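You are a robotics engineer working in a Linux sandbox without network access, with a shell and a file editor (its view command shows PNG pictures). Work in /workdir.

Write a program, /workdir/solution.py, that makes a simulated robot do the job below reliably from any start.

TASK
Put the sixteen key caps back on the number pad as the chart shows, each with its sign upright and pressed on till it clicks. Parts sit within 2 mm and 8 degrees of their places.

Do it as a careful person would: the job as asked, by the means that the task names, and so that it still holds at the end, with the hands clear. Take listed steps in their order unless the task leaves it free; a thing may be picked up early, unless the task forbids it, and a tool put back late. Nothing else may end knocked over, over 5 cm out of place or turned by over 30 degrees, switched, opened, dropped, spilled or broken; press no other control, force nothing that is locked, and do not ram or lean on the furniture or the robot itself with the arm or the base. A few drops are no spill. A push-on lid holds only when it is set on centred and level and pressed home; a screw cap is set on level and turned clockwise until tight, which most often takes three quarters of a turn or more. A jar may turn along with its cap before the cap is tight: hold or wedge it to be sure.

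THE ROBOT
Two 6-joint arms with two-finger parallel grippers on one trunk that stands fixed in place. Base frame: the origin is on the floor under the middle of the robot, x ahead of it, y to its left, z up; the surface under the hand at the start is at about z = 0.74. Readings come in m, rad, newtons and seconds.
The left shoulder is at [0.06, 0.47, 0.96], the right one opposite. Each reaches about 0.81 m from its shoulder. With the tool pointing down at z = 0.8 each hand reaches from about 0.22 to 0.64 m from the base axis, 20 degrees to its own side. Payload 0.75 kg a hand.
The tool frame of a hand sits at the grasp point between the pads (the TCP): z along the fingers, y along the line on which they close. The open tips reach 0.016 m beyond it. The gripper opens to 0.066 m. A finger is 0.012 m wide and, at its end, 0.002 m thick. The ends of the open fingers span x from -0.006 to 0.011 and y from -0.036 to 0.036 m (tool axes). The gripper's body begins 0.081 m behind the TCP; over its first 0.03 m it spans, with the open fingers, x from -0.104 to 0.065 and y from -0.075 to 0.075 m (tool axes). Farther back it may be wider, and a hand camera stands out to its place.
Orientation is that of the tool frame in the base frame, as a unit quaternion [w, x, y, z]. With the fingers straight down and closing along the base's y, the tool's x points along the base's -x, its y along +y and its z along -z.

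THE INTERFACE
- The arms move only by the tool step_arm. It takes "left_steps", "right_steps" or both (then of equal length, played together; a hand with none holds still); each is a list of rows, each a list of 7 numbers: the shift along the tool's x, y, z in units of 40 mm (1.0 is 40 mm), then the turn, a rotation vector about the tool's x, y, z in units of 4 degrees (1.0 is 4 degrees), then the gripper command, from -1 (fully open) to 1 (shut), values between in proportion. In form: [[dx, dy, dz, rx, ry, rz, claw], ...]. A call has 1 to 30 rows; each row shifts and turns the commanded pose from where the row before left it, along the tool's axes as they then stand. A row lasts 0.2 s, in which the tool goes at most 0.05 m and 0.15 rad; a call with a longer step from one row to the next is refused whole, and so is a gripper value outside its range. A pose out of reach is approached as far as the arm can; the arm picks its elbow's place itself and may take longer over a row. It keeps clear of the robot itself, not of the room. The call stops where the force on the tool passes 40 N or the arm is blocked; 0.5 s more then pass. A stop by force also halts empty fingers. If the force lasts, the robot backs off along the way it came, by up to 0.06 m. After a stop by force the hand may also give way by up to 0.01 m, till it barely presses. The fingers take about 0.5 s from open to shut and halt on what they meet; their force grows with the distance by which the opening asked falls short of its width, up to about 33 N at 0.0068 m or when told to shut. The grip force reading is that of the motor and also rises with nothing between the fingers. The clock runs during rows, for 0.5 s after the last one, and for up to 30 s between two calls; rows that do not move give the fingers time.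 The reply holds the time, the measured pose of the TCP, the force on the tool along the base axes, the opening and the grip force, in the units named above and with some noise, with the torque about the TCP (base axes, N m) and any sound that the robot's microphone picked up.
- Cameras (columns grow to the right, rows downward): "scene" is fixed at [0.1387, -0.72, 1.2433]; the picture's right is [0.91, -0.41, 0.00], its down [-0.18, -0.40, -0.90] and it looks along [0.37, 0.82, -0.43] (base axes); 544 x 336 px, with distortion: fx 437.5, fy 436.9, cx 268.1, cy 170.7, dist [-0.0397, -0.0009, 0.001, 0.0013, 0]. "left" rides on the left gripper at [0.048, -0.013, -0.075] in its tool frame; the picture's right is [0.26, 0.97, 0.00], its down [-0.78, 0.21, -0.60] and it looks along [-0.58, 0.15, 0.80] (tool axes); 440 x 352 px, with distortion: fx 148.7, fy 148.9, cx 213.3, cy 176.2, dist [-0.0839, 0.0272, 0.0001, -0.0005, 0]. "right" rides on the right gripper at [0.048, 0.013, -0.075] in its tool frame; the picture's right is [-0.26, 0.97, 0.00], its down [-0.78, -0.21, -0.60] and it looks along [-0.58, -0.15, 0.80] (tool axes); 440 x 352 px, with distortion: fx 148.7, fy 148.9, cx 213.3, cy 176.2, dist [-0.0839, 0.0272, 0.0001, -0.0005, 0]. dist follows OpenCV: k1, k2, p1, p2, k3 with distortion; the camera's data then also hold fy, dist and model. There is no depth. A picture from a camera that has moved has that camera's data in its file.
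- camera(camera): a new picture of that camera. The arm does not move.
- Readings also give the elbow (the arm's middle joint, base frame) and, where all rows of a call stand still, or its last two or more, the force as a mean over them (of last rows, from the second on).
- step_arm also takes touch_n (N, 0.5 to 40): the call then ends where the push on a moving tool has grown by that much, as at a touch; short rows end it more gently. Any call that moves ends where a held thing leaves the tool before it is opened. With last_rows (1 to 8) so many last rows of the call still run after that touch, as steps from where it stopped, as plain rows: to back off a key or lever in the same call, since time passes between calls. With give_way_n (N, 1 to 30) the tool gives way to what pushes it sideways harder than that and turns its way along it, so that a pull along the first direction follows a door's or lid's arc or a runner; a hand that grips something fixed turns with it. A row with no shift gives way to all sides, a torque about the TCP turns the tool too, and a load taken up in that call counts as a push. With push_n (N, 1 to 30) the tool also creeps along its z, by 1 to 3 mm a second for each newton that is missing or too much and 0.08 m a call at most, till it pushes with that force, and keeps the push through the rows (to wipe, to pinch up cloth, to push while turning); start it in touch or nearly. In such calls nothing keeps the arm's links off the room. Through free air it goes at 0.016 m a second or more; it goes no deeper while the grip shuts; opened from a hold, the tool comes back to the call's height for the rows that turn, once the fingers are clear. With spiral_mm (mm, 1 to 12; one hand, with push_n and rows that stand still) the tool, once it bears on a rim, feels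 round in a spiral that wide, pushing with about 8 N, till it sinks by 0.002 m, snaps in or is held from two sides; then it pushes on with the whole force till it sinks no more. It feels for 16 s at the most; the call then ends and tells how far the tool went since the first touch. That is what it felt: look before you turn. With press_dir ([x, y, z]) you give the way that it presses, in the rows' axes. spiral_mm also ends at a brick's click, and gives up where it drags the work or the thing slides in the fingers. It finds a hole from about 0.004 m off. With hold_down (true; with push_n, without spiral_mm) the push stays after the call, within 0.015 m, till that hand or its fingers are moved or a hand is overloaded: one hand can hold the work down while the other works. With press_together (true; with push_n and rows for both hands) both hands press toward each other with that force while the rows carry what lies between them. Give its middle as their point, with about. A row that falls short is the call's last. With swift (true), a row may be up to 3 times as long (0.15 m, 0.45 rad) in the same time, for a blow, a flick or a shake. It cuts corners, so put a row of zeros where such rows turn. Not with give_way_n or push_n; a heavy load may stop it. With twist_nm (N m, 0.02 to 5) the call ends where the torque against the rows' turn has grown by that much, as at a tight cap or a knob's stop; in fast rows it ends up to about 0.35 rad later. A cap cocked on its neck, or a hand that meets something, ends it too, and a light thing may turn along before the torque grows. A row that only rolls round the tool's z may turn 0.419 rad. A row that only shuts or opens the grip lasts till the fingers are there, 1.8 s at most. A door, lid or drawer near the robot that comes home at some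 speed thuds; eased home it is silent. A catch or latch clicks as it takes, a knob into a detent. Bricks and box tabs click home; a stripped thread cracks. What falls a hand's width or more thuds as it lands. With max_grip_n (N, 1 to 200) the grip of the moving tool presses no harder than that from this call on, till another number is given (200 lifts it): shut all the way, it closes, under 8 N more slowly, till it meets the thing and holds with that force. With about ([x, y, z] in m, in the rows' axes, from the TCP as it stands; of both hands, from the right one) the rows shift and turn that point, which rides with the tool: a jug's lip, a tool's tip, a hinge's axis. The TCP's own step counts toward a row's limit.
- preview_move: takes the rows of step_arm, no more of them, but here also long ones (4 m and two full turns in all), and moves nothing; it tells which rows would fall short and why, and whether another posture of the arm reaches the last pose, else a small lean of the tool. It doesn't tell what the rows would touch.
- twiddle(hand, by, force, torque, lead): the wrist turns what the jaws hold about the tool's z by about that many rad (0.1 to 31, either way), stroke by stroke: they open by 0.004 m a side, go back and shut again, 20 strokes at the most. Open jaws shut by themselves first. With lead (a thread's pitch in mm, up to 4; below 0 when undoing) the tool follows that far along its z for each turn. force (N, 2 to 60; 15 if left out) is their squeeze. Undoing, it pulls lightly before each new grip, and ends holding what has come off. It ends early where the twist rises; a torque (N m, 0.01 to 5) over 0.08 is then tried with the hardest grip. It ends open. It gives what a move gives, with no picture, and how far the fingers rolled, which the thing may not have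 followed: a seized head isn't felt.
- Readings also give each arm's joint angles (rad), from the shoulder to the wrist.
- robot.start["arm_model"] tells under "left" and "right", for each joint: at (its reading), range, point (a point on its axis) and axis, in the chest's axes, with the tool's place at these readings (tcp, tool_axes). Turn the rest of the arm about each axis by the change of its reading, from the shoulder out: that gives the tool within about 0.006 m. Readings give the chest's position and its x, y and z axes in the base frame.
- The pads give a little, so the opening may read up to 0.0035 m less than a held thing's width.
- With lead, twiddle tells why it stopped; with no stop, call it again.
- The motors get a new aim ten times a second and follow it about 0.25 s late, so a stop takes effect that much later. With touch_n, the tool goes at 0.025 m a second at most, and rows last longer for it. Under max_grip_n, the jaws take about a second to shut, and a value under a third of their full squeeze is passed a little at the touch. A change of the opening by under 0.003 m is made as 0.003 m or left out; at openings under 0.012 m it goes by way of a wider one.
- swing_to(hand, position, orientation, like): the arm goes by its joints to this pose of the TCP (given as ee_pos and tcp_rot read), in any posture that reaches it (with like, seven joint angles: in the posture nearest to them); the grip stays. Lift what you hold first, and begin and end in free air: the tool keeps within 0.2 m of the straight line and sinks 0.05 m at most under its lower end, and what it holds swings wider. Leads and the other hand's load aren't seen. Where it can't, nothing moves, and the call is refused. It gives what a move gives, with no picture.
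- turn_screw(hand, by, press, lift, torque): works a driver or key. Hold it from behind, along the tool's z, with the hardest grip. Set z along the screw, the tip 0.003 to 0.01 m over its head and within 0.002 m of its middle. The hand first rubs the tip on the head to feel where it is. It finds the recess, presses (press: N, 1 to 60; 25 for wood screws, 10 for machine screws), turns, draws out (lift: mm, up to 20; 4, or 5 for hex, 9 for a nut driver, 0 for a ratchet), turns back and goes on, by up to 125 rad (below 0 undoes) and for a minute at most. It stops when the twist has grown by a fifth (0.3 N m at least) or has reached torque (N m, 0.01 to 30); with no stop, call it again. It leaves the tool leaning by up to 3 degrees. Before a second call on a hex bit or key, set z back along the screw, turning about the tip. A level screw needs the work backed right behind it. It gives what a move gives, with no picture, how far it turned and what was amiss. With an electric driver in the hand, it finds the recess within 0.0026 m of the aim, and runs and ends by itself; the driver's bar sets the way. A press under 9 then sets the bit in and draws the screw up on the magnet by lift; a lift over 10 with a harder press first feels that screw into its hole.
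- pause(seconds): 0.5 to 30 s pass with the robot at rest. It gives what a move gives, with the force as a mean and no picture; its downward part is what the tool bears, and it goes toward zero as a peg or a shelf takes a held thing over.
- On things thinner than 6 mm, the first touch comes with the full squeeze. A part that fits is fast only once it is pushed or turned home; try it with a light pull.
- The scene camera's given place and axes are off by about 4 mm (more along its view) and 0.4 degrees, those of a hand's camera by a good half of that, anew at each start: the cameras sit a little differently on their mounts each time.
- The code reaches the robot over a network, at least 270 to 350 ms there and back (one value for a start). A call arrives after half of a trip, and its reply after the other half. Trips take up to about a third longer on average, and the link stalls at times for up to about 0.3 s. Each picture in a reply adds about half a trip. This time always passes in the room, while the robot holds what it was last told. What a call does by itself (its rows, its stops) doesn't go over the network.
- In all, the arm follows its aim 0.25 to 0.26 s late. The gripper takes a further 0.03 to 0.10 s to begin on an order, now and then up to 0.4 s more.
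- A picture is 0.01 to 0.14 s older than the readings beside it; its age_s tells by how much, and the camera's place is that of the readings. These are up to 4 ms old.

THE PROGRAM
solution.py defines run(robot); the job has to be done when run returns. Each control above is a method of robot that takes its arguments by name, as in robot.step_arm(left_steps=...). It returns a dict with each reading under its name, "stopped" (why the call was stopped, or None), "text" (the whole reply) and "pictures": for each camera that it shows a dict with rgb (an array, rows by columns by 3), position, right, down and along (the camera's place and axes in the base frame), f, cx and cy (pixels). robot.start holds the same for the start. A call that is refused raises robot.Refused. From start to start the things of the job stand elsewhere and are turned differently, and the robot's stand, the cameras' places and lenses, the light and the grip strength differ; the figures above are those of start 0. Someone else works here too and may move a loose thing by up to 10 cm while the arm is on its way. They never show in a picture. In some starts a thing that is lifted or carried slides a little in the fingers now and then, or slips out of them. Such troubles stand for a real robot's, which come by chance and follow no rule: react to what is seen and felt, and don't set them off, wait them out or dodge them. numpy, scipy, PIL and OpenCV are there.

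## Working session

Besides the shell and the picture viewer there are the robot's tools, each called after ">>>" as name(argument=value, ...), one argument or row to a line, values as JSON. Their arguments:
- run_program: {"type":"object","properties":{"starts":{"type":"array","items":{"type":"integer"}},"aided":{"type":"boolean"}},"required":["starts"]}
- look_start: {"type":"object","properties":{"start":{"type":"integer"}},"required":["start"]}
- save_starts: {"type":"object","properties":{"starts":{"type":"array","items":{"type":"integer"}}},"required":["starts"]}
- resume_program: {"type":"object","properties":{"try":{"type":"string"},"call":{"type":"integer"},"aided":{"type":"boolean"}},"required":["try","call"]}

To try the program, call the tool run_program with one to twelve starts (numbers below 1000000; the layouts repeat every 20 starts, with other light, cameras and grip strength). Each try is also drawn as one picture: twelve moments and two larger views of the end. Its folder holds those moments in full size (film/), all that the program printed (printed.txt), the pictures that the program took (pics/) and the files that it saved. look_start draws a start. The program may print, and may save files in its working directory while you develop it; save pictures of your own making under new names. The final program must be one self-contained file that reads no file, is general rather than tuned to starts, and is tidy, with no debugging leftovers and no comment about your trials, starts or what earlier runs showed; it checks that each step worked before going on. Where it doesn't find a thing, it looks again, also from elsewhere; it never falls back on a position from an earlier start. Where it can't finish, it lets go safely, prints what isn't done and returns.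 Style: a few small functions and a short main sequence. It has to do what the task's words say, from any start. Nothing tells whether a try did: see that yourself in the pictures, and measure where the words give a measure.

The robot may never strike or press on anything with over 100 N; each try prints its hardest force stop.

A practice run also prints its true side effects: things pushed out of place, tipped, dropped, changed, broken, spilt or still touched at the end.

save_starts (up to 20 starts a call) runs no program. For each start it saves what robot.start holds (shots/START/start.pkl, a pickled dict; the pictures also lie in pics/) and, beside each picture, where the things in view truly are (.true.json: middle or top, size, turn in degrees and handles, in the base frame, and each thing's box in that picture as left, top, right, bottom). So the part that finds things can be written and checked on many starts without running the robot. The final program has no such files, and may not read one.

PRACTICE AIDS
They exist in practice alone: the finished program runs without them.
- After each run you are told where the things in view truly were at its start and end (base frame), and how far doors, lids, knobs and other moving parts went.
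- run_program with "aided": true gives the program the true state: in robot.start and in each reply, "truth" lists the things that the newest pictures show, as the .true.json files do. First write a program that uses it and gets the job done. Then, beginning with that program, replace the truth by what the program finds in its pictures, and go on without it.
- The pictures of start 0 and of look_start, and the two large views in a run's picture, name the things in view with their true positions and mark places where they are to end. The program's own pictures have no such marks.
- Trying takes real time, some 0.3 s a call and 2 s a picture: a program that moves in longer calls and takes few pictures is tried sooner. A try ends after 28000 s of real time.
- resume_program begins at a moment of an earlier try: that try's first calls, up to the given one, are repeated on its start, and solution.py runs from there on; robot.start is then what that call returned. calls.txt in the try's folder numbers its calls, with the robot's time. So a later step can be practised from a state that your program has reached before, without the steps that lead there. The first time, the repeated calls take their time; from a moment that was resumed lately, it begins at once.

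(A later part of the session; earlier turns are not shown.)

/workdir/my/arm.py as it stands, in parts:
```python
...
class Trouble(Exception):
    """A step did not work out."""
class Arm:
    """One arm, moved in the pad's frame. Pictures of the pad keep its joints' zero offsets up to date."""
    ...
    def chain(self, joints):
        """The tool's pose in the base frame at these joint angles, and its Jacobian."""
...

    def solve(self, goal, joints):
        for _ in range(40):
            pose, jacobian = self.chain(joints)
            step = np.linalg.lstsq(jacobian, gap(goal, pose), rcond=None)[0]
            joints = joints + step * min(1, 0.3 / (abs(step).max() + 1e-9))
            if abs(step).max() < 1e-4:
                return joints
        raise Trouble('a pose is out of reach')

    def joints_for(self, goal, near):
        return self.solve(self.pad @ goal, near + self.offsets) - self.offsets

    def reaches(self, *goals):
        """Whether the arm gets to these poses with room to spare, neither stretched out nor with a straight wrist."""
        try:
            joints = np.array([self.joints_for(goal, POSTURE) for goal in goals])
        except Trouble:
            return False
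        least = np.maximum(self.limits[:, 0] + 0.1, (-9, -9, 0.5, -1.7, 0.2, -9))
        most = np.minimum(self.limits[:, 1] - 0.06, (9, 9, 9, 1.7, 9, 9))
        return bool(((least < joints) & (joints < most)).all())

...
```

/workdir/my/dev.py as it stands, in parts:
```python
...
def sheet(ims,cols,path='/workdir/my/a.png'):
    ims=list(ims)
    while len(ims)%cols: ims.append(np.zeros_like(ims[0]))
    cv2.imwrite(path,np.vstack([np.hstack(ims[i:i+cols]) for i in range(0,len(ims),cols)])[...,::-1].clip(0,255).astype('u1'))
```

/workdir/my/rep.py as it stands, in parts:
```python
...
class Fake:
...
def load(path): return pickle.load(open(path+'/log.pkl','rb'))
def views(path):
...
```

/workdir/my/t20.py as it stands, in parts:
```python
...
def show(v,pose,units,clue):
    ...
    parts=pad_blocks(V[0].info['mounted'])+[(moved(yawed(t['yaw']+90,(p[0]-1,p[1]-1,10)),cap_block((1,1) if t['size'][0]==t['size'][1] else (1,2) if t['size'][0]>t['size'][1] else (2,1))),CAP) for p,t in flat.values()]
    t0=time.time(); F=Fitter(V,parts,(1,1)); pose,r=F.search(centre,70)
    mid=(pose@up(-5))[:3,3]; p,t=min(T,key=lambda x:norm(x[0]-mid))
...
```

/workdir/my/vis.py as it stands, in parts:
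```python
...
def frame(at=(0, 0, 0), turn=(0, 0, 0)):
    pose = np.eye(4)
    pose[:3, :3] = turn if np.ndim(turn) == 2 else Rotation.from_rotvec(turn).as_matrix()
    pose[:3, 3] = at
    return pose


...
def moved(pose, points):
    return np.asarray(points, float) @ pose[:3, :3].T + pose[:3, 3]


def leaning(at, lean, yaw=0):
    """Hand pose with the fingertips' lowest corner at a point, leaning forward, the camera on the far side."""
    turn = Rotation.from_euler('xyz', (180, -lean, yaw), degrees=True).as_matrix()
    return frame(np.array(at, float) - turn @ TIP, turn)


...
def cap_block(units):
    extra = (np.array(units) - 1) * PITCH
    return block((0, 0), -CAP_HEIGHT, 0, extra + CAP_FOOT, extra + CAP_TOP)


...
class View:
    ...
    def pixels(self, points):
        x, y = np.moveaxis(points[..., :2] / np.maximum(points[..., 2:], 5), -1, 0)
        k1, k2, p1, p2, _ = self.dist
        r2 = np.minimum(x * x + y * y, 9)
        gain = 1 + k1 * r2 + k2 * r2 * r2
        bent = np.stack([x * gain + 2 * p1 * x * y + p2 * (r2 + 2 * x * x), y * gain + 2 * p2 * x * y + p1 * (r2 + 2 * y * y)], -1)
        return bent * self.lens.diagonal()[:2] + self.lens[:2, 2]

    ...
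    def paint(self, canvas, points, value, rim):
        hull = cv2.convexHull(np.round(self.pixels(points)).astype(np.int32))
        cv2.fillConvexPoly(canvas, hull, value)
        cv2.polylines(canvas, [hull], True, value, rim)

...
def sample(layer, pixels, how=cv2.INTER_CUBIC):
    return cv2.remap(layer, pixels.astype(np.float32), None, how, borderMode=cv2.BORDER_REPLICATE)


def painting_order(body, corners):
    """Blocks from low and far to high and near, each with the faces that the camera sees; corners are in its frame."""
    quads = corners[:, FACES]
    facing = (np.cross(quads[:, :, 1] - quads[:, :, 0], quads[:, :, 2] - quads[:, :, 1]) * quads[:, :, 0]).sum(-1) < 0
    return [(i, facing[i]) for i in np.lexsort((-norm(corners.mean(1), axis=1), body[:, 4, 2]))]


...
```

View /workdir/start0/pics/000_scene.png

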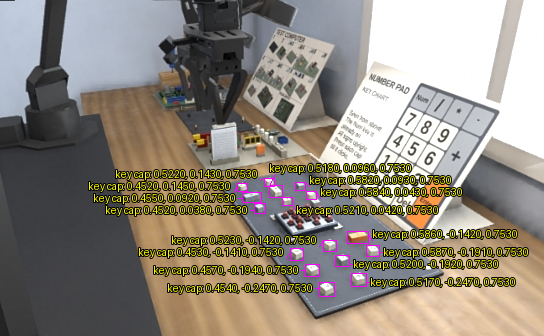

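View /workdir/my/a.png

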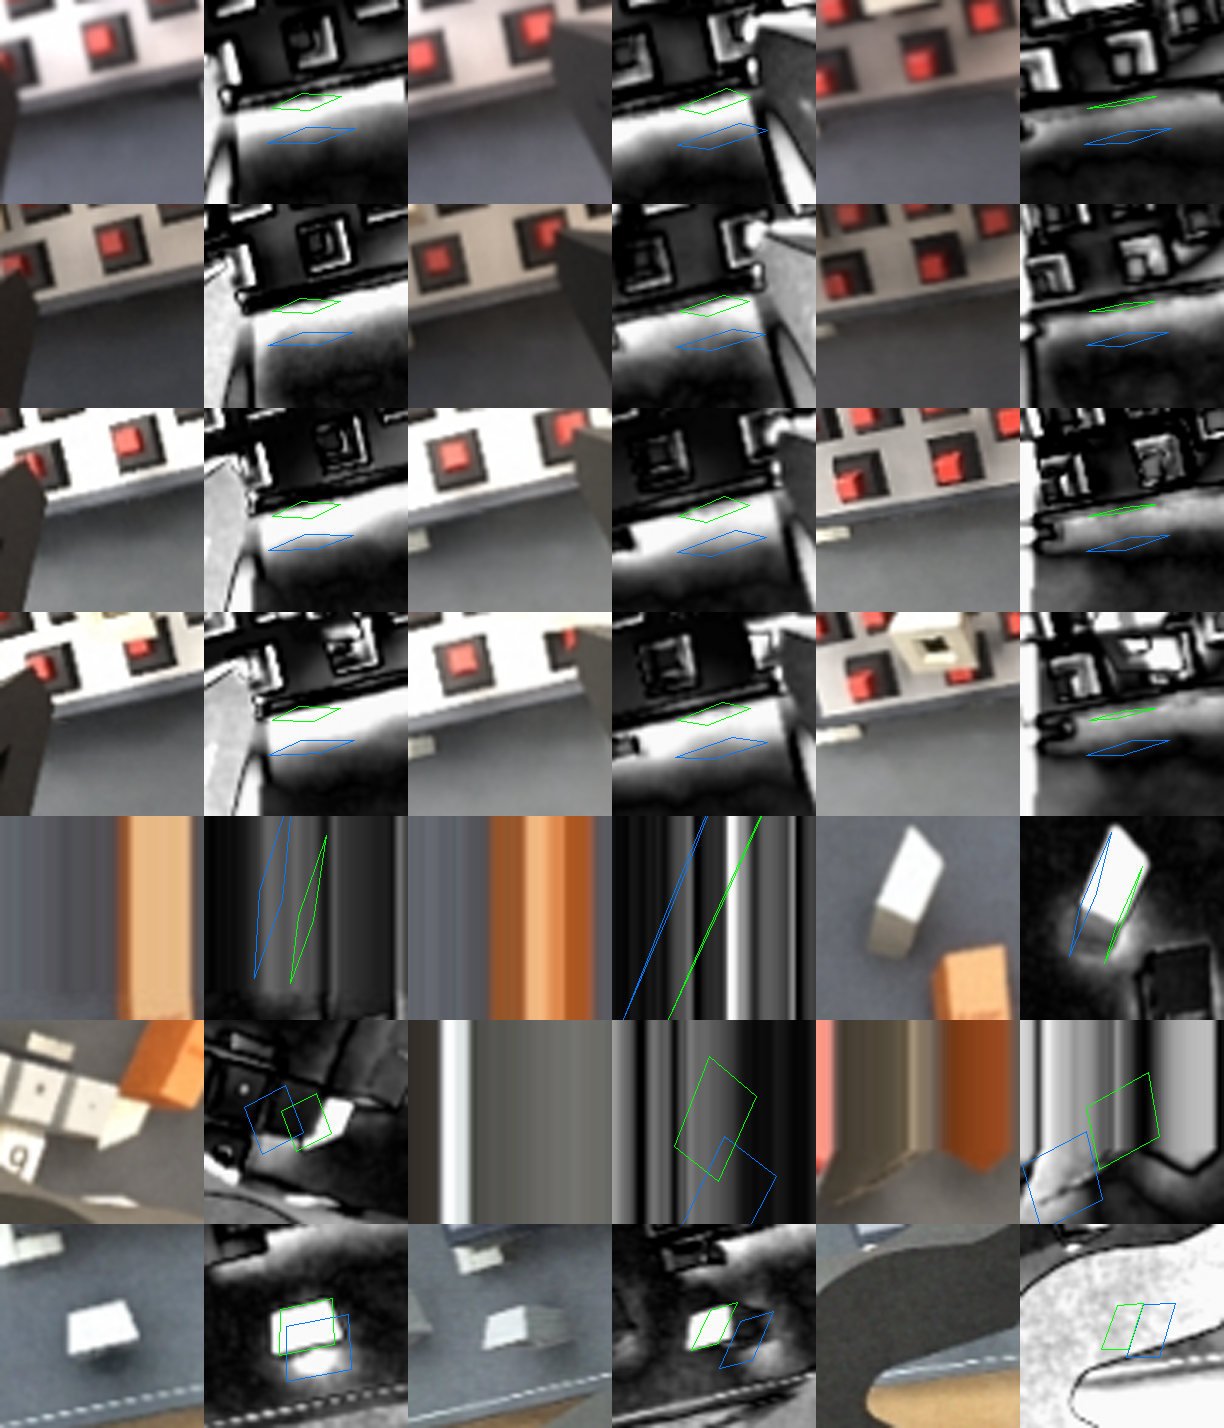

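```bash
cd /workdir/my && cat > t21.py <<'E'
from rep import *
CASES=[('015_start9',177,186,(0,0)),('015_start16',291,300,(0,0)),('015_start18',110,119,(0,0)),('015_start18',154,163,(-30,0)),('015_start15',236,245,(70,-60)),('014_start8',270,282,(30,-40)),('014_start6',76,84,(-80,20))]
TR=[(-10,-8,24),(-18,30,26),(-8,-35,18),(-26,-7,27),(101,-79,8),(38,-61,8),(-83,25,8)]
ims=[]
for (run,a,b,centre),p in zip(CASES,TR):
    V=[v for v in views('../runs/'+run) if a<=v.call<=b][:5]
    print(run,[(v.call,np.round(v.place[:3,3])) for v in V])
    row=[]
    for v in V:
        c=v.pixels(moved(inv(v.place),[p]))[0]
        row.append(cv2.resize(cv2.getRectSubPix(v.rgb,(64,64),tuple(map(float,c))),None,fx=3.4,fy=3.4,interpolation=cv2.INTER_CUBIC))
    while len(row)<5: row.append(0*row[0])
    ims+=row
sheet(ims,5,'/workdir/my/b.png')
E
python t21.py; cat slips.py; cat shuttle.py; cat replay.py
```

```text
015_start9 [(178, array([-54., -43., 148.])), (180, array([-55.,  17., 146.])), (182, array([ -5., -42., 145.])), (184, array([ -5.,  17., 145.])), (186, array([-17., -21., 146.]))]
015_start16 [(292, array([-55., -42., 152.])), (294, array([-54.,  17., 153.])), (296, array([ -5., -43., 151.])), (298, array([ -3.,  16., 152.])), (300, array([-49.,  12., 152.]))]
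015_start18 [(111, array([-56., -45., 151.])), (113, array([-57.,  16., 148.])), (115, array([ -4., -45., 147.])), (117, array([ -6.,  15., 147.])), (119, array([-25., -12., 150.]))]
015_start18 [(155, array([-57., -43., 151.])), (157, array([-56.,  17., 149.])), (159, array([ -5., -44., 150.])), (161, array([ -7.,  14., 147.])), (163, array([-32.,  -7., 150.]))]
015_start15 [(237, array([-53., -45., 152.])), (239, array([-54.,  15., 151.])), (241, array([ -5., -45., 151.])), (243, array([ -3.,  14., 150.])), (245, array([-31., -42., 152.]))]
014_start8 [(272, array([ 26., 131., 140.])), (275, array([-141.,  -53.,  147.])), (278, array([-142.,   70.,  140.])), (281, array([ 16., -15., 145.]))]
014_start6 [(76, array([-87.,  15., 145.])), (78, array([-102., -139.,  146.])), (80, array([ -35., -150.,  147.])), (83, array([-103.,  143.,  145.]))]
from rep import *
for run in sys.argv[1:]:
    n=0; tprev=0; L=load(run)
    for i,e in enumerate(L):
        if e[0] in('camera','step_arm','swing_to','pause'):
            n+=1; last=e
            if e[0]=='camera': truth=e[2].get('truth',[])
            if 'left the tool' in str(e[2].get('stopped')):
                side='right' if 'right' in e[2]['stopped'] else 'left'
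                print(run[-2:],n,e[2]['stopped'][:18],'rows',len(e[1].get(side+'_steps',[])),'t since shut %.1f'%(e[2]['time']-tshut),'call %.1f'%(e[2]['time']-tprev),'tip',np.round(shut['tip'],1),'from',np.round(np.array(p0)*1000-(520,-50,748)),'to',np.round(np.array(e[2][side+'_ee_pos'])*1000-(520,-50,748)),'open',e[2][side+'_opening'],e[2].get('heard'))
            tprev=e[2].get('time',tprev)
        if e[0]=='note' and e[1][0]=='shut':
            shut=e[2]; tshut=last[2]['time']; side='right' if 'right_steps' in last[1] else 'left'; p0=last[2][side+'_ee_pos']
        if e[0]=='note' and e[1][0]=='held':
            ups=[(t['tilt'],t['yaw']) for t in truth if t['name']=='key cap' and t['centre'][2]>0.7765]
            d=e[2]['d']
            if e[2]['fit']<0.6 or any(t>4 for t,y in ups) or abs(d[0])>1.3 or abs(d[5])>2: print('   held',run[-2:],n,np.round(d,1),round(e[2]['fit'],2),ups,'tip',np.round(shut['tip'],1))
from rep import *
L=[e for e in load('../runs/015_start15') if e[0] in('camera','step_arm','swing_to','pause')]
calls=[(e[0],e[1]) for e in L[226:228]]
open('/workdir/solution.py','w').write('CALLS=%r\nN=%s\n'%(calls,sys.argv[1])+'''
import numpy as np
def run(robot):
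    CALLS[0][1]['max_grip_n']=N
    for name,args in CALLS: r=getattr(robot,name)(**args)
    out=[]
    for i in range(40):
        s=-1 if i%2==0 else 1
        rows=[[0,s*d,0,0,0,0,1] for d in (0.7,0.7,0.6,0.5,0.4,0.3,0.2,0.1)]
        rows=[[0,-r[1],0,0,0,0,1] for r in rows] if False else rows
        r=robot.step_arm(right_steps=rows)
        c=robot.camera(camera='right')
        t=[t for t in c['truth'] if t['centre'][2]>0.776]
        if r['stopped'] or not t: print(i,r['time'],r['stopped'],r.get('heard'),r['right_ee_pos']); break
        out.append('%s %d %d %.1f'%(np.round((np.array(t[0]['centre'])-r['right_ee_pos'])*1000).astype(int),t[0]['yaw'],t[0]['tilt'],r['right_opening']*1000))
    print(' | '.join(out))
''')
from rep import *
# replay.py RUN first last "python that edits calls"
L=[e for e in load(sys.argv[1]) if e[0] in('camera','step_arm','swing_to','pause')]
calls=[(e[0],e[1]) for e in L[int(sys.argv[2])-1:int(sys.argv[3])]]
if len(sys.argv)>4: exec(sys.argv[4])
open('/workdir/solution.py','w').write('CALLS=%r\n'%calls+'''
def run(robot):
    for name,args in CALLS:
        r=getattr(robot,name)(**args)
        print(name,r.get('time'),r.get('right_ee_pos'),r.get('right_opening'),r.get('right_grasp_force'),r.get('stopped'),r.get('heard'))
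        for t in r.get('truth',[]) if name=='camera' else []:
            if t['tilt'] or t['centre'][2]>0.775: print('   ',t)
''')
```

View /workdir/my/b.png

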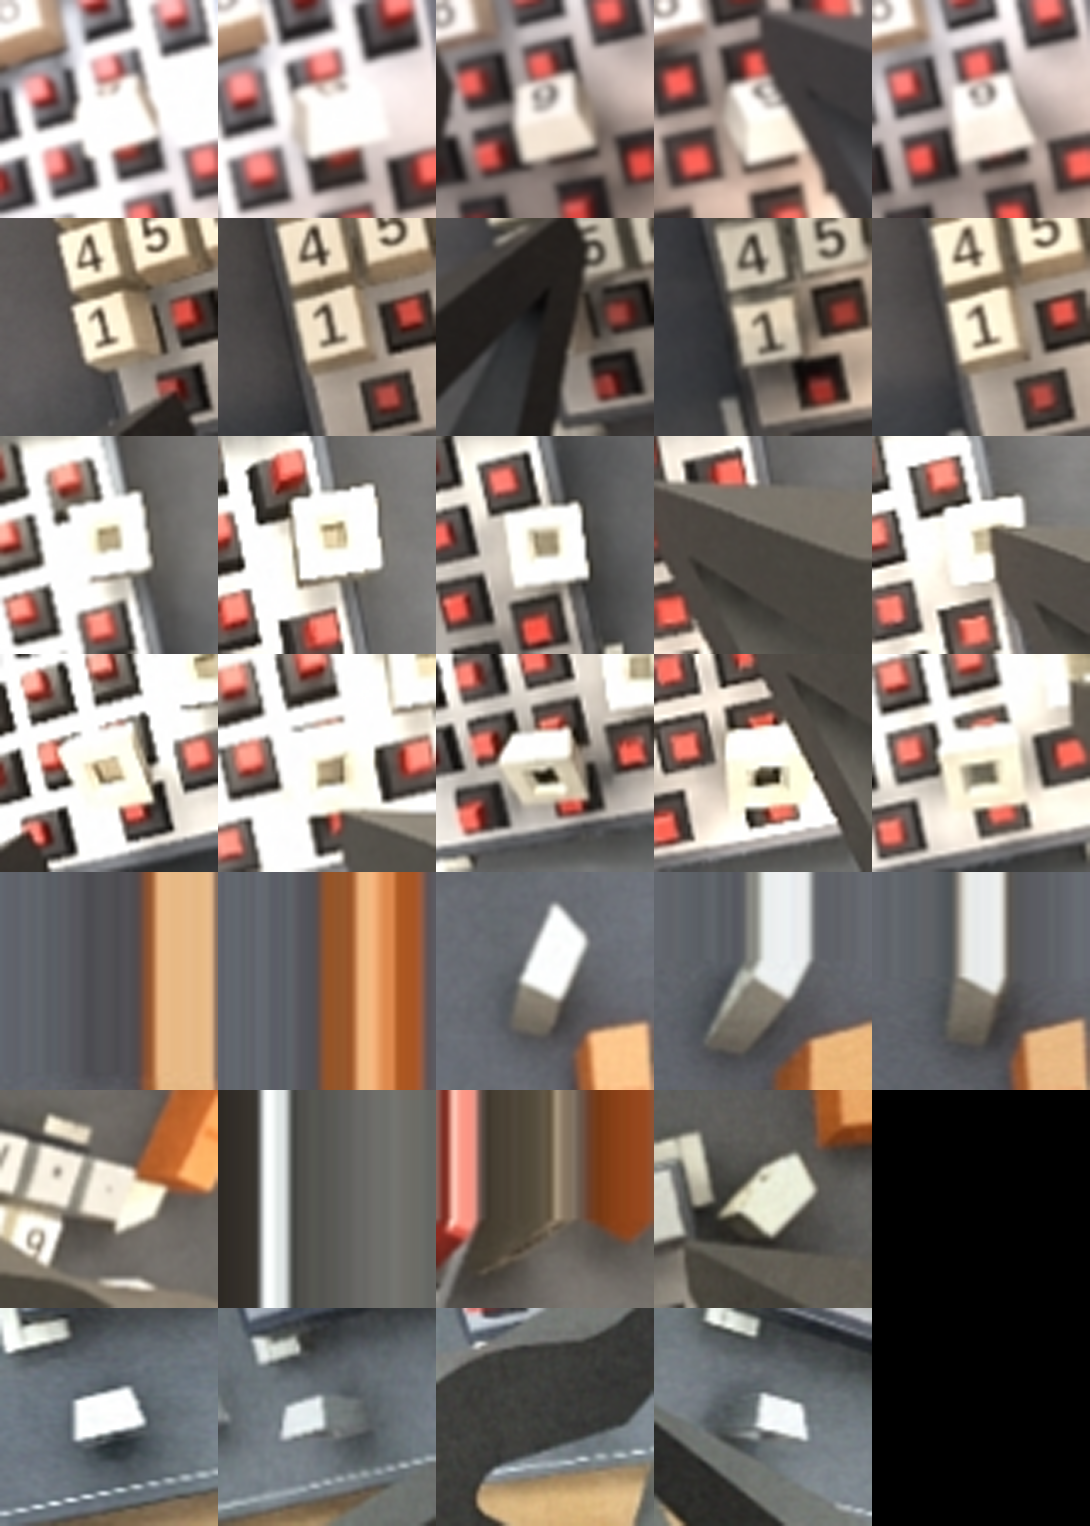

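```bash
cd /workdir/my && python slips.py ../runs/014_start* ../runs/015_start* 2>&1 | cut -c1-220 | head -70; cat ../runs/02[0-2]_start15/printed.txt | cut -c1-900
```

```text
   held t3 37 [ 1.7  0.   0.   0.  -0.2  0.2] 0.69 [(1, -89.0)] tip [-1.4 -0.3 -2.8]
   held t3 141 [ 1.6 -0.   0.1 -0.  -0.9 -0.9] 0.97 [(2, -95.0)] tip [-1.8  1.5 -7.8]
   held t3 296 [-0.3 -0.  -0.  -0.   0.4 -0.3] 1.0 [(8, -90.0)] tip [ 1.4  0.1 -1.1]
   held t3 301 [-0.1 -0.  -0.  -0.   0.1 -0.1] 1.0 [(7, -90.0)] tip [ 1.4  0.1 -1.1]
t3 304 stopped (right han rows 0 t since shut 42.1 call 1.4 tip [ 1.4  0.1 -1.1] from [  3. -88.  24.] to [-17.  13.  48.] open 0.0 None
   held t3 442 [-0.1  0.  -0.   0.   0.9 -0.3] 1.0 [(9, -90.0)] tip [ 0.1  1.1 -1.6]
   held t4 22 [ 1.4  0.1  0.   0.  -0.3  0.2] 1.0 [(0, -94.0)] tip [-0.6 -0.5 -4.6]
   held t5 36 [ 1.3 -0.  -0.  -0.   0.   0. ] 0.88 [(1, -89.0)] tip [-1.5  0.5 -2.7]
   held t5 78 [ 1.5 -0.  -0.  -0.  -0.3  0.4] 0.96 [(0, -76.0)] tip [-1.2 -2.2 -6.2]
   held t5 114 [ 1.8 -0.   0.1 -0.  -0.4  0. ] 0.96 [(1, -85.0)] tip [ 0.1 -1.1 -4.7]
   held t5 166 [ 1.4  0.   0.1  0.  -0.  -0.3] 0.96 [(0, -90.0)] tip [-0.   0.6 -0.9]
   held t5 215 [ 1.5 -0.   0.  -0.  -0.2 -0.4] 0.85 [(1, -91.0)] tip [-0.9  0.2 -2.2]
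   held t6 67 [ 0.5  0.   0.   0.   0.1 -0.1] 0.6 [(55, -90.0)] tip [ 0.6  0.1 -2.3]
   held t6 412 [ 1.4  0.   0.  -0.  -0.4  0.6] 1.0 [(2, -84.0)] tip [-1.7 -0.2 -4.2]
   held t7 70 [ 1.5 -0.   0.  -0.  -0.4  0.5] 1.0 [(1, -76.0)] tip [-1.4 -0.7 -2.5]
   held t7 88 [ 1.9 -0.1  0.  -0.  -0.4 -0. ] 0.96 [(0, -81.0)] tip [ 0.8 -0.1 -2.9]
   held t7 104 [ 1.8  0.   0.   0.  -0.1  0.2] 1.0 [(1, -85.0)] tip [ 0.6 -2.7 -5.3]
   held t7 346 [ 1.6  0.1 -0.   0.  -0.2  0.3] 0.96 [(2, -97.0)] tip [ 0.1 -1.2 -2.3]
   held t7 385 [ 0.1  0.1 -0.   0.   0.4 -0.6] 0.91 [(10, -90.0)] tip [ 0.2 -0.8 -3.5]
   held t7 390 [ 0.1  0.  -0.   0.   0.6 -0.6] 0.98 [(9, -90.0)] tip [ 0.2 -0.8 -3.5]
   held t8 37 [ 1.5  0.   0.  -0.  -0.2  0.2] 0.69 [(1, -89.0)] tip [-2.8 -1.1 -2.8]
   held t8 209 [ 1.4  0.1  0.1  0.  -0.4  0.2] 0.65 [(12, -89.0)] tip [-2.7 -0.9 -2.9]
   held t8 214 [-0.1  0.1  0.   0.  -0.4  0.4] 0.65 [(10, -90.0)] tip [-2.7 -0.9 -2.9]
t8 252 stopped in row 6 ( rows 11 t since shut 4.9 call 3.3 tip [-0.2 -0.  -2.4] from [  -8. -202.   22.] to [ -8. -48.  55.] open 0.0 None
   held 10 22 [1.8 0.  0.  0.  0.1 0.9] 0.97 [(1, -92.0)] tip [ 0.4 -1.4 -5.2]
   held 10 155 [ 1.3  0.1  0.   0.  -0.1  0.3] 1.0 [(0, -93.0)] tip [ 0.8 -1.  -6.6]
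   held 10 238 [-1.3  0.  -0.   0.   0.3 -0.2] 0.4 [(3, -93.0)] tip [-1.8 -1.3 -3.4]
   held 10 349 [ 1.8  0.   0.1  0.  -0.3  0.7] 1.0 [(1, -76.0)] tip [-0.5 -0.9 -2.6]
   held 11 209 [ 1.3 -0.1 -0.  -0.  -0.5 -0.1] 1.0 [(0, -90.0)] tip [ 0.7 -0.7 -4.3]
   held 12 350 [-0.  -0.  -0.  -0.   0.1 -0. ] 0.41 [(1, -82.0)] tip [-1.  -0.4 -3. ]
   held 13 181 [ 1.6 -0.1 -0.  -0.   0.1 -0.4] 0.73 [(1, -101.0)] tip [ 0.1  1.  -2.7]
   held 13 382 [-0.   0.1  0.1  0.   0.3 -0.2] 0.35 [(4, -86.0)] tip [-1.6 -0.7 -3.5]
   held 14 22 [ 1.3  0.   0.  -0.  -0.3  0. ] 1.0 [(1, -94.0)] tip [-0.7 -0.5 -3.7]
   held 15 62 [ 2.  -0.1 -0.  -0.  -0.3  0.6] 1.0 [(0, -82.0)] tip [-0.6 -1.3 -3.8]
15 230 stopped in row 7 ( rows 11 t since shut 4.6 call 3.3 tip [-1.3 -0.4 -4.3] from [ -18. -191.   22.] to [-14. -21.  60.] open 0.0 None
   held 15 312 [ 3.4  0.   0.  -0.  -0.7  1.1] 0.93 [(1, -76.0)] tip [-1.4 -1.3 -4. ]
   held 15 368 [-1.6 -0.   0.  -0.  -0.4 -1. ] 0.93 [(2, -104.0)] tip [-0.2 -0.7 -5.4]
   held 16 39 [ 1.8 -0.  -0.  -0.  -0.2  0.1] 0.67 [(1, -90.0)] tip [-0.6  0.  -4. ]
16 285 stopped in row 11  rows 11 t since shut 5.9 call 4.4 tip [-1.9 -0.8 -3.2] from [ -71. -137.   22.] to [-25.  30.  47.] open 0.0 None
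   held 16 379 [ 1.6  0.   0.  -0.   0.3  1.2] 0.97 [(1, -97.0)] tip [-0.5 -2.2 -6.4]
   held 16 404 [ 1.5 -0.   0.  -0.  -0.3  0.1] 0.96 [(2, -88.0)] tip [-0.7  1.8 -1.7]
   held 17 73 [ 1.5 -0.1 -0.  -0.  -0.4 -0.2] 1.0 [(1, -78.0)] tip [ 0.1  1.8 -2.2]
   held 17 75 [ 1.4 -0.   0.  -0.  -0.2  0. ] 0.69 [(1, -90.0)] tip [ 0.1  1.8 -2.2]
   held 17 151 [ 2.1 -0.1  0.1 -0.  -0.2 -0.7] 0.93 [(2, -96.0)] tip [-2.7  1.2 -7.8]
   held 17 183 [ 1.9 -0.  -0.  -0.  -0.4 -0.1] 0.65 [(2, -101.0)] tip [ 0.4  1.4 -2.7]
   held 18 22 [ 2.1  0.1 -0.   0.  -0.1  0.1] 0.96 [(3, -95.0)] tip [ 1.2 -2.8 -4.7]
18 104 stopped in row 8 ( rows 13 t since shut 5.4 call 3.9 tip [-0.9 -0.1 -3.3] from [ -77. -193.   22.] to [-3.  6. 58.] open 0.0 None
   held 18 147 [ 1.3  0.   0.   0.  -0.   0.6] 0.97 [(2, -88.0)] tip [-1.7 -0.3 -3.7]
18 148 stopped in row 5 ( rows 8 t since shut 4.3 call 2.9 tip [-1.7 -0.3 -3.7] from [-98.  27.  22.] to [-8. 12. 58.] open 0.0 None
   held 18 474 [ 0.9  0.   0.  -0.  -2.5  2.5] 0.83 [(3, -91.0)] tip [-0.4 -1.5 -4.3]
   held 19 42 [ 1.7 -0.   0.  -0.  -0.1  0.1] 0.65 [(1, -89.0)] tip [-0.9  0.1 -2.6]
   held 19 57 [ 1.5 -0.  -0.  -0.  -0.3 -0.2] 0.96 [(1, -86.0)] tip [-0.  -0.2 -3.1]
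   held 19 236 [ 1.7 -0.   0.  -0.  -0.4  0.5] 1.0 [(2, -92.0)] tip [-1.6 -2.1 -3.9]
   held 19 259 [ 0.5 -0.1 -0.1  0.   1.2 -2.2] 1.0 [(0, -85.0)] tip [-0.2  0.8 -4.2]
   held 19 393 [ 2.2 -0.1 -0.  -0.  -0.6  0.2] 1.0 [(1, -91.0)] tip [-0.9  0.9 -3.6]
   held 20 35 [ 1.7 -0.  -0.  -0.  -0.3  0.1] 1.0 [(1, -87.0)] tip [-1.7 -1.7 -2.8]
   held 20 170 [ 1.5 -0.1 -0.  -0.  -0.3  0.5] 1.0 [(1, -87.0)] tip [-1.3 -1.  -4.2]
   held 20 330 [ 1.9 -0.  -0.  -0.  -0.3  0.4] 1.0 [(2, -87.0)] tip [ 1.4  0.6 -1.6]
   held 20 379 [ 2.   0.   0.   0.  -0.2  0.5] 1.0 [(1, -90.0)] tip [-0.5 -1.3 -2.4]
   held t9 41 [ 1.8  0.   0.  -0.  -0.1  0.1] 0.67 [(1, -89.0)] tip [-2.  -1.2 -3.7]
   held t9 65 [ 1.4 -0.   0.   0.  -0.4 -0.3] 1.0 [(1, -85.0)] tip [-0.5  0.9 -3.8]
   held t9 85 [ 1.4  0.   0.   0.   0.  -0. ] 0.67 [(1, -91.0)] tip [-0.7  1.1 -4.3]
   held t9 156 [ 2.1 -0.   0.  -0.  -0.2  0. ] 1.0 [(0, -93.0)] tip [ 1.  0. -5.]
t9 171 stopped in row 5 ( rows 8 t since shut 4.6 call 3.1 tip [-0.2  1.9 -3.5] from [-90.  25.  21.] to [ 7. -9. 56.] open 0.0 None
   held t9 224 [ 1.5  0.   0.1  0.  -0.5  0.1] 1.0 [(0, -92.0)] tip [ 0.   0.4 -2.7]
t9 448 stopped in row 5 ( rows 10 t since shut 26.0 call 2.5 tip [-1.7 -3.1 -2.8] from [-89.  24.  21.] to [-84.  22.  57.] open 0.0 None
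[ 16  -6 -15] -93 2 16.1 | [ 17  -6 -16] -92 1 16.1 | [ 16  -6 -15] -93 2 16.1 | [ 16  -6 -16] -92 1 16.1 | [ 17  -7 -15] -93 2 16.1 | [ 16  -5 -16] -92 1 16.1 | [ 17  -6 -15] -93 2 16.1 | [ 17  -5 -16] -92 1 16.1 | [ 17  -7 -15] -93 2 16.1 | [ 17  -6 -16] -92 1 16.1 | [ 17  -6 -15] -93 2 16.1 | [ 17  -5 -16] -92 1 16.1 | [ 17  -6 -15] -93 2 16.1 | [ 17  -6 -16] -92 1 16.1 | [ 18  -6 -15] -93 2 16.1 | [ 17  -6 -16] -92 2 16.1 | [ 17  -6 -15] -93 2 16.1 | [ 17  -5 -16] -92 2 16.1 | [ 17  -6 -15] -93 2 16.1 | [ 17  -5 -17] -92 2 16.1 | [ 17  -6 -15] -93 2 16.1 | [ 17  -6 -16] -92 2 16.1 | [ 17  -6 -15] -93 2 16.1 | [ 17  -5 -16] -92 2 15.5 | [ 17  -6 -15] -93 3 15.5 | [ 18  -6 -16] -93 3 15.5 | [ 17  -7 -16] -93 3 15.5 | [ 17  -6 -16] -93 3 15.5 | [ 18  -6 -16] -93 3 15.5 | [ 17  -6 -16] -93 3 15.5 | [ 18  -7 -15] -94 3 15.5 | [ 17  -7 -16] -93 3 15.5 | [ 17  -6 -15] -94 3 15.5 | [ 18  -6 
[ 15  -6 -17] -95 2 14.3 | [ 15  -6 -17] -94 1 14.3 | [ 15  -6 -17] -95 2 14.3 | [ 15  -6 -17] -94 1 14.3 | [ 15  -6 -16] -95 2 14.3 | [ 15  -5 -18] -94 1 14.3 | [ 15  -6 -17] -95 2 14.3 | [ 15  -5 -18] -94 1 14.3 | [ 15  -6 -17] -95 2 14.3 | [ 15  -6 -18] -94 1 14.3 | [ 15  -6 -16] -95 2 14.3 | [ 15  -6 -19] -94 1 14.3 | [ 15  -6 -17] -95 2 14.3 | [ 15  -6 -18] -94 1 14.3 | [ 15  -6 -17] -95 2 14.3 | [ 15  -5 -18] -94 1 14.3 | [ 15  -6 -17] -95 2 14.3 | [ 15  -5 -18] -94 1 14.3 | [ 16  -7 -17] -95 2 14.3 | [ 15  -6 -18] -94 1 14.3 | [ 15  -6 -17] -95 2 13.9 | [ 15  -5 -18] -94 2 13.9 | [ 15  -6 -17] -95 2 13.9 | [ 15  -5 -18] -94 2 13.9 | [ 15  -6 -17] -95 2 13.9 | [ 16  -5 -18] -94 2 13.9 | [ 16  -6 -17] -95 3 13.9 | [ 15  -6 -18] -94 2 13.9 | [ 16  -7 -17] -95 3 13.9 | [ 15  -6 -18] -94 2 13.9 | [ 16  -6 -17] -95 3 13.9 | [ 15  -5 -18] -94 2 13.9 | [ 16  -6 -17] -95 3 13.9 | [ 15  -5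 
step_arm 374.3 [0.5022, -0.2407, 0.7702] 0.0143 30.8 None None
pause 375.8 [0.5022, -0.2407, 0.7702] 0.0143 30.6 None None
step_arm 377.2 [0.5036, -0.2409, 0.8088] 0.0143 30.6 None None
camera None None None None None None
    {'name': 'key cap', 'centre': [0.518, -0.246, 0.791], 'size': [0.018, 0.018, 0.01], 'yaw': -94.0, 'tilt': 0, 'foot_top_z': [0.786, 0.797]}
step_arm 380.6 [0.5055, -0.0566, 0.7948] 0.0143 30.6 None None
camera None None None None None None
    {'name': 'key cap', 'centre': [0.52, -0.062, 0.778], 'size': [0.018, 0.018, 0.01], 'yaw': -90.0, 'tilt': 0, 'foot_top_z': [0.772, 0.783]}
```

```bash
cd /workdir/my && cat > stray.py <<'E'


# ---------------------------------------------------------------- a cap that lies askew

TONES = np.array([(0.3, 0.5, 0.2), (1, -1, 0), (1, 1, -2)], np.float32) * [[1], [1.5], [1.0]]  # lightness, redness, yellowness
FAR, NS, GRAV, DK, OCC, RING, DEV = 0.5, 5, 1.0, 0.1, 0.05, 0.5, 1.0


def misfit(view, parts):
    """Compare a picture with the known parts. Gives, for each pixel: its tones, how far they are from
    the expected ones (shadows hardly count), and the height of what it should show."""
    body = np.array([corners for corners, _ in parts])
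    corners = moved(inv(view.place), body)
    labels, heights = np.zeros((2, *view.hidden.shape), np.float32)
    for i, facing in painting_order(body, corners):
        for face in np.nonzero(facing)[0]:
            view.paint(labels, corners[i, FACES[face]], int(6 * (parts[i][1] if parts[i][1] in (DARK, RED) else 6 + i) + face), 1)
            view.paint(heights, corners[i, FACES[face]], body[i, FACES[face], 2].mean(), 1)
    hidden = np.pad(view.hidden[2:-2, 2:-2], 2, constant_values=255) > 0
    labels[hidden], heights[hidden] = -1, 999
    tones = (np.log(cv2.GaussianBlur(view.rgb, (0, 0), 0.6) + 25) @ TONES.T).astype(np.float32)
    tones -= np.median(tones[labels == 0], axis=0)
    expected = np.zeros_like(tones)
    for label in np.unique(labels):
        expected[labels == label] = np.median(tones[labels == label], axis=0)
    excess = np.where(hidden[..., None], 0, tones - expected)
    expected += (cv2.medianBlur((excess * 100 + 128).clip(0, 255).astype(np.uint8), 55) - 128.0) / 100
    expected = cv2.GaussianBlur(expected, (0, 0), 0.8)
    beyond = tones - np.clip(tones, cv2.erode(expected, None), cv2.dilate(expected, None))
    beyond[..., 0] *= np.where(beyond[..., 0] < 0, DK, 1)
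    return np.dstack([tones, abs(beyond).max(-1).clip(0, FAR), heights])


class Fitter:
    """Rates poses of a cap by how much better they explain some pictures than the known parts alone."""

    def __init__(self, views, parts, units):
        self.clues = [(view, misfit(view, parts)) for view in views]
        quads = (cap_block(units) + (0, 0, CAP_HEIGHT / 2))[FACES]
        shares = (np.arange(NS) + 0.5) / NS
        rows = quads[:, None, :2] + shares[:, None, None] * (quads[:, None, :1:-1] - quads[:, None, :2])
        self.points = (rows[:, :, :1] + shares[:, None] * (rows[:, :, 1:] - rows[:, :, :1])).reshape(6, -1, 3)
        self.areas = np.cross(quads[:, 2] - quads[:, 0], quads[:, 3] - quads[:, 1]) / 2
        self.marked = abs(self.points[..., :2]).max(-1) < 4.5
        self.hull = np.vstack([*self.points, *quads[[0, 5]]])
        self.relief = np.zeros((800, 800), np.float32)
        for corners, _ in sorted(parts, key=lambda part: part[0][4, 2]):
            cv2.fillConvexPoly(self.relief, np.round(corners[4:, 1::-1] + 400).astype(np.int32), corners[4, 2])

    def rate(self, states):
        """Each state is x, y, a height over what the cap rests on, and a rotation vector. Gives ratings and middles."""
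        turns = Rotation.from_rotvec(states[:, 3:]).as_matrix().transpose(0, 2, 1)
        hull = self.hull @ turns + states[:, None, :3] * (1, 1, 0)
        ground = self.relief[tuple(np.round(hull[..., :2] + 400).astype(int).clip(0, 799).transpose(2, 0, 1))]
        middles = np.c_[states[:, :2], (ground - hull[..., 2]).max(1) + states[:, 2]]
        points = (self.points.reshape(-1, 3) @ turns + middles[:, None]).astype(np.float32)
        areas, rating = self.areas @ turns, 0
        least = 0.5 * areas[..., 2] / norm(areas, axis=-1) - 0.3
        for view, clue in self.clues:
            seen = sample(clue, view.pixels(moved(inv(view.place), points)), cv2.INTER_LINEAR).reshape(len(states), 6, -1, 5)
            sight = view.place[:3, 3] - middles
            facing = (areas @ (sight / norm(sight, axis=1, keepdims=True))[..., None]).clip(0)
            weights = facing * (points[..., 2].reshape(len(states), 6, -1) > seen[..., 4] - 2) / NS ** 2
            plain = weights * ~self.marked
            mean = (plain[..., None] * seen[..., :3]).sum(2) / (plain.sum(2)[..., None] + 1e-9)
            mean[..., 0] = np.maximum(mean[..., 0], least)
            odd = DEV * abs(seen[..., :3] - mean[:, :, None]).max(-1).clip(0, FAR)
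            rating += (weights * (seen[..., 3] - OCC) - plain * odd).sum((1, 2))
        return rating / len(self.clues) - GRAV * (middles[:, 2] * 0.1 + abs(states[:, 2])), middles

    def search(self, centre, reach):
        """The best pose near a place, and its rating."""
        rng = np.random.default_rng(0)
        states = np.c_[centre + rng.uniform(-reach, reach, (6000, 2)), np.zeros(6000), Rotation.random(6000, rng).as_rotvec()]
        ratings = self.rate(states)[0]
        states = states[np.argsort(-ratings)[:24]]
        for scale in np.geomspace(1, 0.08, 16):
            tried = np.repeat(states, 40, axis=0)
            steps = rng.normal(size=tried.shape) * (3, 3, 1.5, 0.5, 0.5, 0.5) * scale * rng.uniform(0, 1, (len(tried), 1))
            steps[::40] = 0
            tried = np.c_[tried[:, :3] + steps[:, :3], (Rotation.from_rotvec(steps[:, 3:]) * Rotation.from_rotvec(tried[:, 3:])).as_rotvec()]
            ratings, middles = self.rate(tried)
            best = ratings.reshape(-1, 40).argmax(1) + np.arange(0, len(tried), 40)
            states = tried[best]
        self.all = [(ratings[b], frame(middles[b], tried[b, 3:])) for b in best[np.argsort(-ratings[best])]]
        best = ratings.argmax()
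        return frame(middles[best], tried[best, 3:]) @ up(CAP_HEIGHT / 2), ratings[best]
E
sed -i 's/F.search(centre,70)/F.search(centre,50)/' t20.py; python t20.py
```

```text
015_start9 4 r 55.3 [-11.48  -9.43  23.49] tilt 51 true [-10.  -8.  24.] 54 6.0s [(55, 51, 0), (55, 52, 0), (53, 52, 2), (53, 131, 2), (52, 132, 2), (52, 130, 2), (52, 130, 3), (51, 130, 3), (51, 128, 3), (49, 130, 1), (36, 12, 6), (33, 177, 3)]
015_start16 4 r 58.1 [-18.88  28.54  26.82] tilt 3 true [-18.  30.  26.] 0 6.5s [(58, 2, 0), (57, 2, 1), (56, 4, 2), (52, 171, 2), (49, 170, 1), (49, 177, 1), (40, 179, 1), (36, 175, 3), (35, 174, 4), (32, 148, 2), (28, 122, 3), (28, 94, 4)]
015_start18 4 r 62.3 [ -6.97 -37.02  18.13] tilt 175 true [ -8. -35.  18.] 180 6.0s [(62, 175, 1), (62, 174, 1), (62, 175, 1), (62, 170, 1), (61, 176, 1), (61, 172, 1), (58, 165, 3), (49, 27, 3), (49, 29, 3), (45, 13, 5), (44, 26, 4), (44, 12, 3)]
015_start18 4 r 58.2 [ -7.21 -36.28  19.04] tilt 170 true [ -8. -35.  18.] 180 6.4s [(58, 175, 1), (57, 161, 2), (57, 172, 3), (56, 145, 36), (56, 152, 36), (55, 152, 36), (47, 158, 37), (46, 27, 2), (46, 31, 37), (40, 17, 1), (31, 76, 6), (23, 98, 3)]
015_start15 4 r 31.3 [100.53 -79.78   8.9 ] tilt 100 true [101. -79.   8.] 99 6.9s [(31, 99, 0), (31, 99, 0), (28, 80, 2), (28, 81, 2), (25, 11, 4), (24, 15, 2), (24, 12, 2), (24, 10, 5), (21, 132, 4), (20, 143, 4), (17, 104, 3), (13, 101, 4)]
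014_start8 4 r 29.8 [ 36.8  -61.56   8.53] tilt 101 true [ 38. -61.   8.] 99 5.7s [(30, 101, 0), (29, 100, 1), (23, 28, 2), (22, 23, 2), (21, 105, 1), (21, 105, 2), (20, 76, 3), (20, 105, 1), (18, 100, 3), (17, 97, 4), (16, 168, 3), (16, 25, 4)]
014_start6 4 r 30.6 [-116.94   62.02    9.9 ] tilt 105 true [-83.  25.   8.] 99 6.6s [(30, 103, 0), (29, 105, 3), (29, 131, 7), (29, 53, 3), (28, 121, 6), (28, 104, 7), (28, 75, 5), (28, 50, 2), (27, 39, 2), (27, 106, 6), (26, 46, 7), (24, 56, 5)]
```

View /workdir/my/a.png

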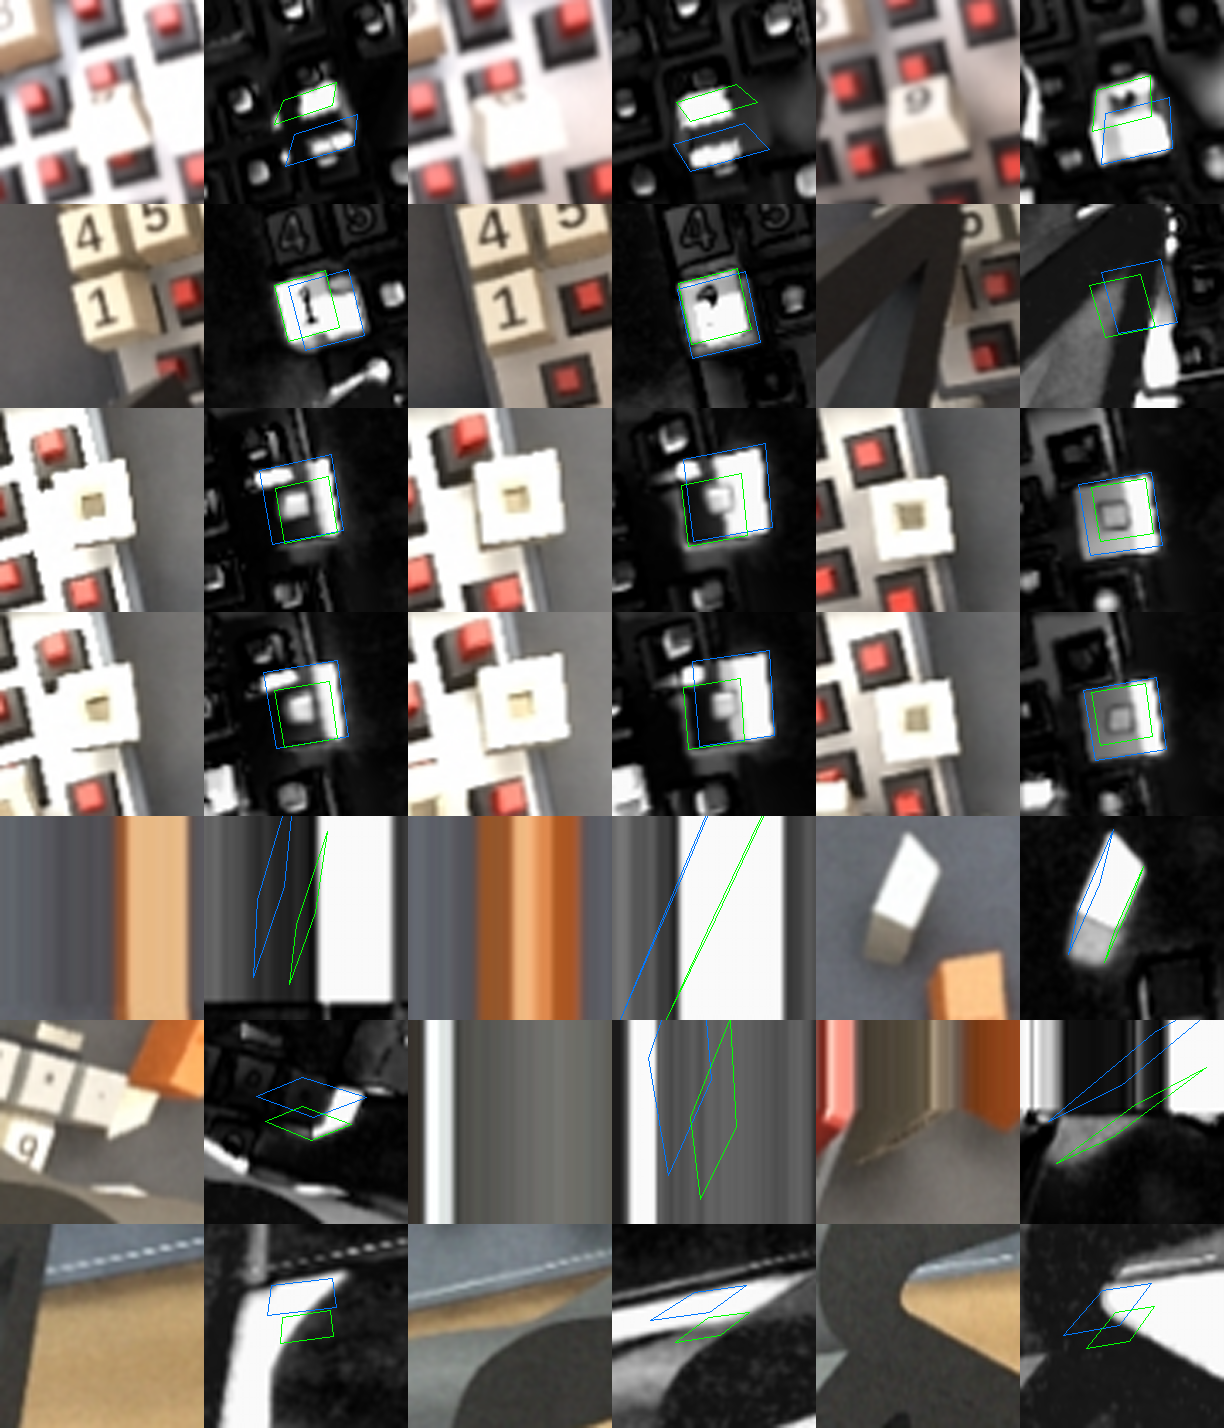

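```bash
cd /workdir/my && python - <<'E'
import re
s=open('arm.py').read()
s=s.replace('''    def solve(self, goal, joints):
        for _ in range(40):
            pose, jacobian = self.chain(joints)
            step = np.linalg.lstsq(jacobian, gap(goal, pose), rcond=None)[0]
            joints = joints + step * min(1, 0.3 / (abs(step).max() + 1e-9))
            if abs(step).max() < 1e-4:
                return joints
        raise Trouble('a pose is out of reach')

    def joints_for(self, goal, near):
        return self.solve(self.pad @ goal, near + self.offsets) - self.offsets
''','''    def joints_for(self, goal, near):
        joints = near + self.offsets
        for _ in range(40):
            pose, jacobian = self.chain(joints)
            step = np.linalg.lstsq(jacobian, gap(self.pad @ goal, pose), rcond=None)[0]
            joints = joints + step * np.r_[[min(1, 0.3 / (abs(step[:5]).max() + 1e-9))] * 5, 1]
            if abs(step).max() < 1e-4:
                if joints[4] < 0:
                    joints += (0, 0, 0, np.pi, -2 * joints[4], np.pi)
                return (joints - self.offsets + np.pi) % (2 * np.pi) - np.pi
        raise Trouble('a pose is out of reach')
''')
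open('arm.py','w').write(s)
E
cat > t22.py <<'E'
from rep import *
L=load('../runs/015_start15')
for side in ('right','left'):
    arm=Arm(Fake(L[0][2]),side); arm.pad=frame((520,-50,748))
    print(side,arm.limits.T,arm.points[0])
    for at in ((-85,25),(-85,-50),(-85,-130),(-35,-130),(0,0),(-85,130),(60,0),(100,-100)):
        print(at,'  yaw -180..165')
        for lean in (35,30,15,0,-20,-40):
            print('   %4d'%lean,''.join('#' if arm.reaches(leaning((*at,5),lean,y),leaning((*at,60),lean,y)) else '.' if y else '0' for y in range(-180,180,15)),end='')
        print()
E
time python t22.py
```

```text
right [[-3.05 -1.82  0.03 -3.05 -1.83 -3.05]
 [ 3.05  1.22  3.11  3.05  2.2   3.05]] [  60. -470.  912.]
(-85, 25)   yaw -180..165
     35 ..........#####.#####...     30 ..........############..     15 .........######.######..      0 ###############.########    -20 ##########..0.........##    -40 ###..####...0.........##
(-85, -50)   yaw -180..165
     35 ........#######.#######.     30 ........#######.#######.     15 ###############.########      0 ###############.########    -20 #############.....######    -40 ##...#####..0.......####
(-85, -130)   yaw -180..165
     35 #....#########..########     30 ##############..########     15 ########################      0 ##############..########    -20 ##############..########    -40 #....#######0.....######
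(-35, -130)   yaw -180..165
     35 .......#######..#######.     30 ......########.########.     15 ##############.#########      0 ##############.#########    -20 ##############.#########    -40 #...######..0......#####
(0, 0)   yaw -180..165
     35 ...........####.####....     30 ...........####.####....     15 ............###.###.....      0 ............0...........    -20 #######.....0..........#    -40 ###.####....0..........#
(-85, 130)   yaw -180..165
     35 ............0######.....     30 ............0.##.##.....     15 ............0...........      0 ............0...........    -20 ............0...........    -40 .######.....0...........
(60, 0)   yaw -180..165
     35 ............######......     30 ............0#####......     15 ............0...........      0 ............0...........    -20 ............0...........    -40 ######......0...........
(100, -100)   yaw -180..165
     35 ...........###.###......     30 ...........###.###......     15 ............0#.#........      0 ............0...........    -20 #####.......0...........    -40 ######......0..........#
left [[-3.05 -1.82  0.03 -3.05 -1.83 -3.05]
 [ 3.05  1.22  3.11  3.05  2.2   3.05]] [ 60.  470.  912.1]
(-85, 25)   yaw -180..165
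     35 .....########...........     30 .....########...........     15 .....####.###...........      0 ............0...........    -20 #...........0....#######    -40 #...........0....###..##
(-85, -50)   yaw -180..165
     35 ......##.##.0...........     30 .......#.#..0...........     15 ............0...........      0 ............0...........    -20 ............0...........    -40 ............0.....#####.
(-85, -130)   yaw -180..165
     35 ............0...........     30 ............0...........     15 ............0...........      0 ............0...........    -20 ............0...........    -40 ............0...........
(-35, -130)   yaw -180..165
     35 ............0...........     30 ............0...........     15 ............0...........      0 ............0...........    -20 ............0...........    -40 ............0...........
(0, 0)   yaw -180..165
     35 ........#.#.0...........     30 ............0...........     15 ............0...........      0 ............0...........    -20 ............0...........    -40 ............0......####.
(-85, 130)   yaw -180..165
     35 ..#######.######........     30 ..#######.#######.......     15 #########.##########...#      0 #########.##############    -20 ######......0###########    -40 ####........0..#####..##
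(60, 0)   yaw -180..165
     35 ............0...........     30 ............0...........     15 ............0...........      0 ............0...........    -20 ............0...........    -40 ............0...........
(100, -100)   yaw -180..165
     35 ............0...........     30 ............0...........     15 ............0...........      0 ............0...........    -20 ............0...........    -40 ............0...........
real	1m2.575s
user	1m2.397s
sys	0m0.161s
```

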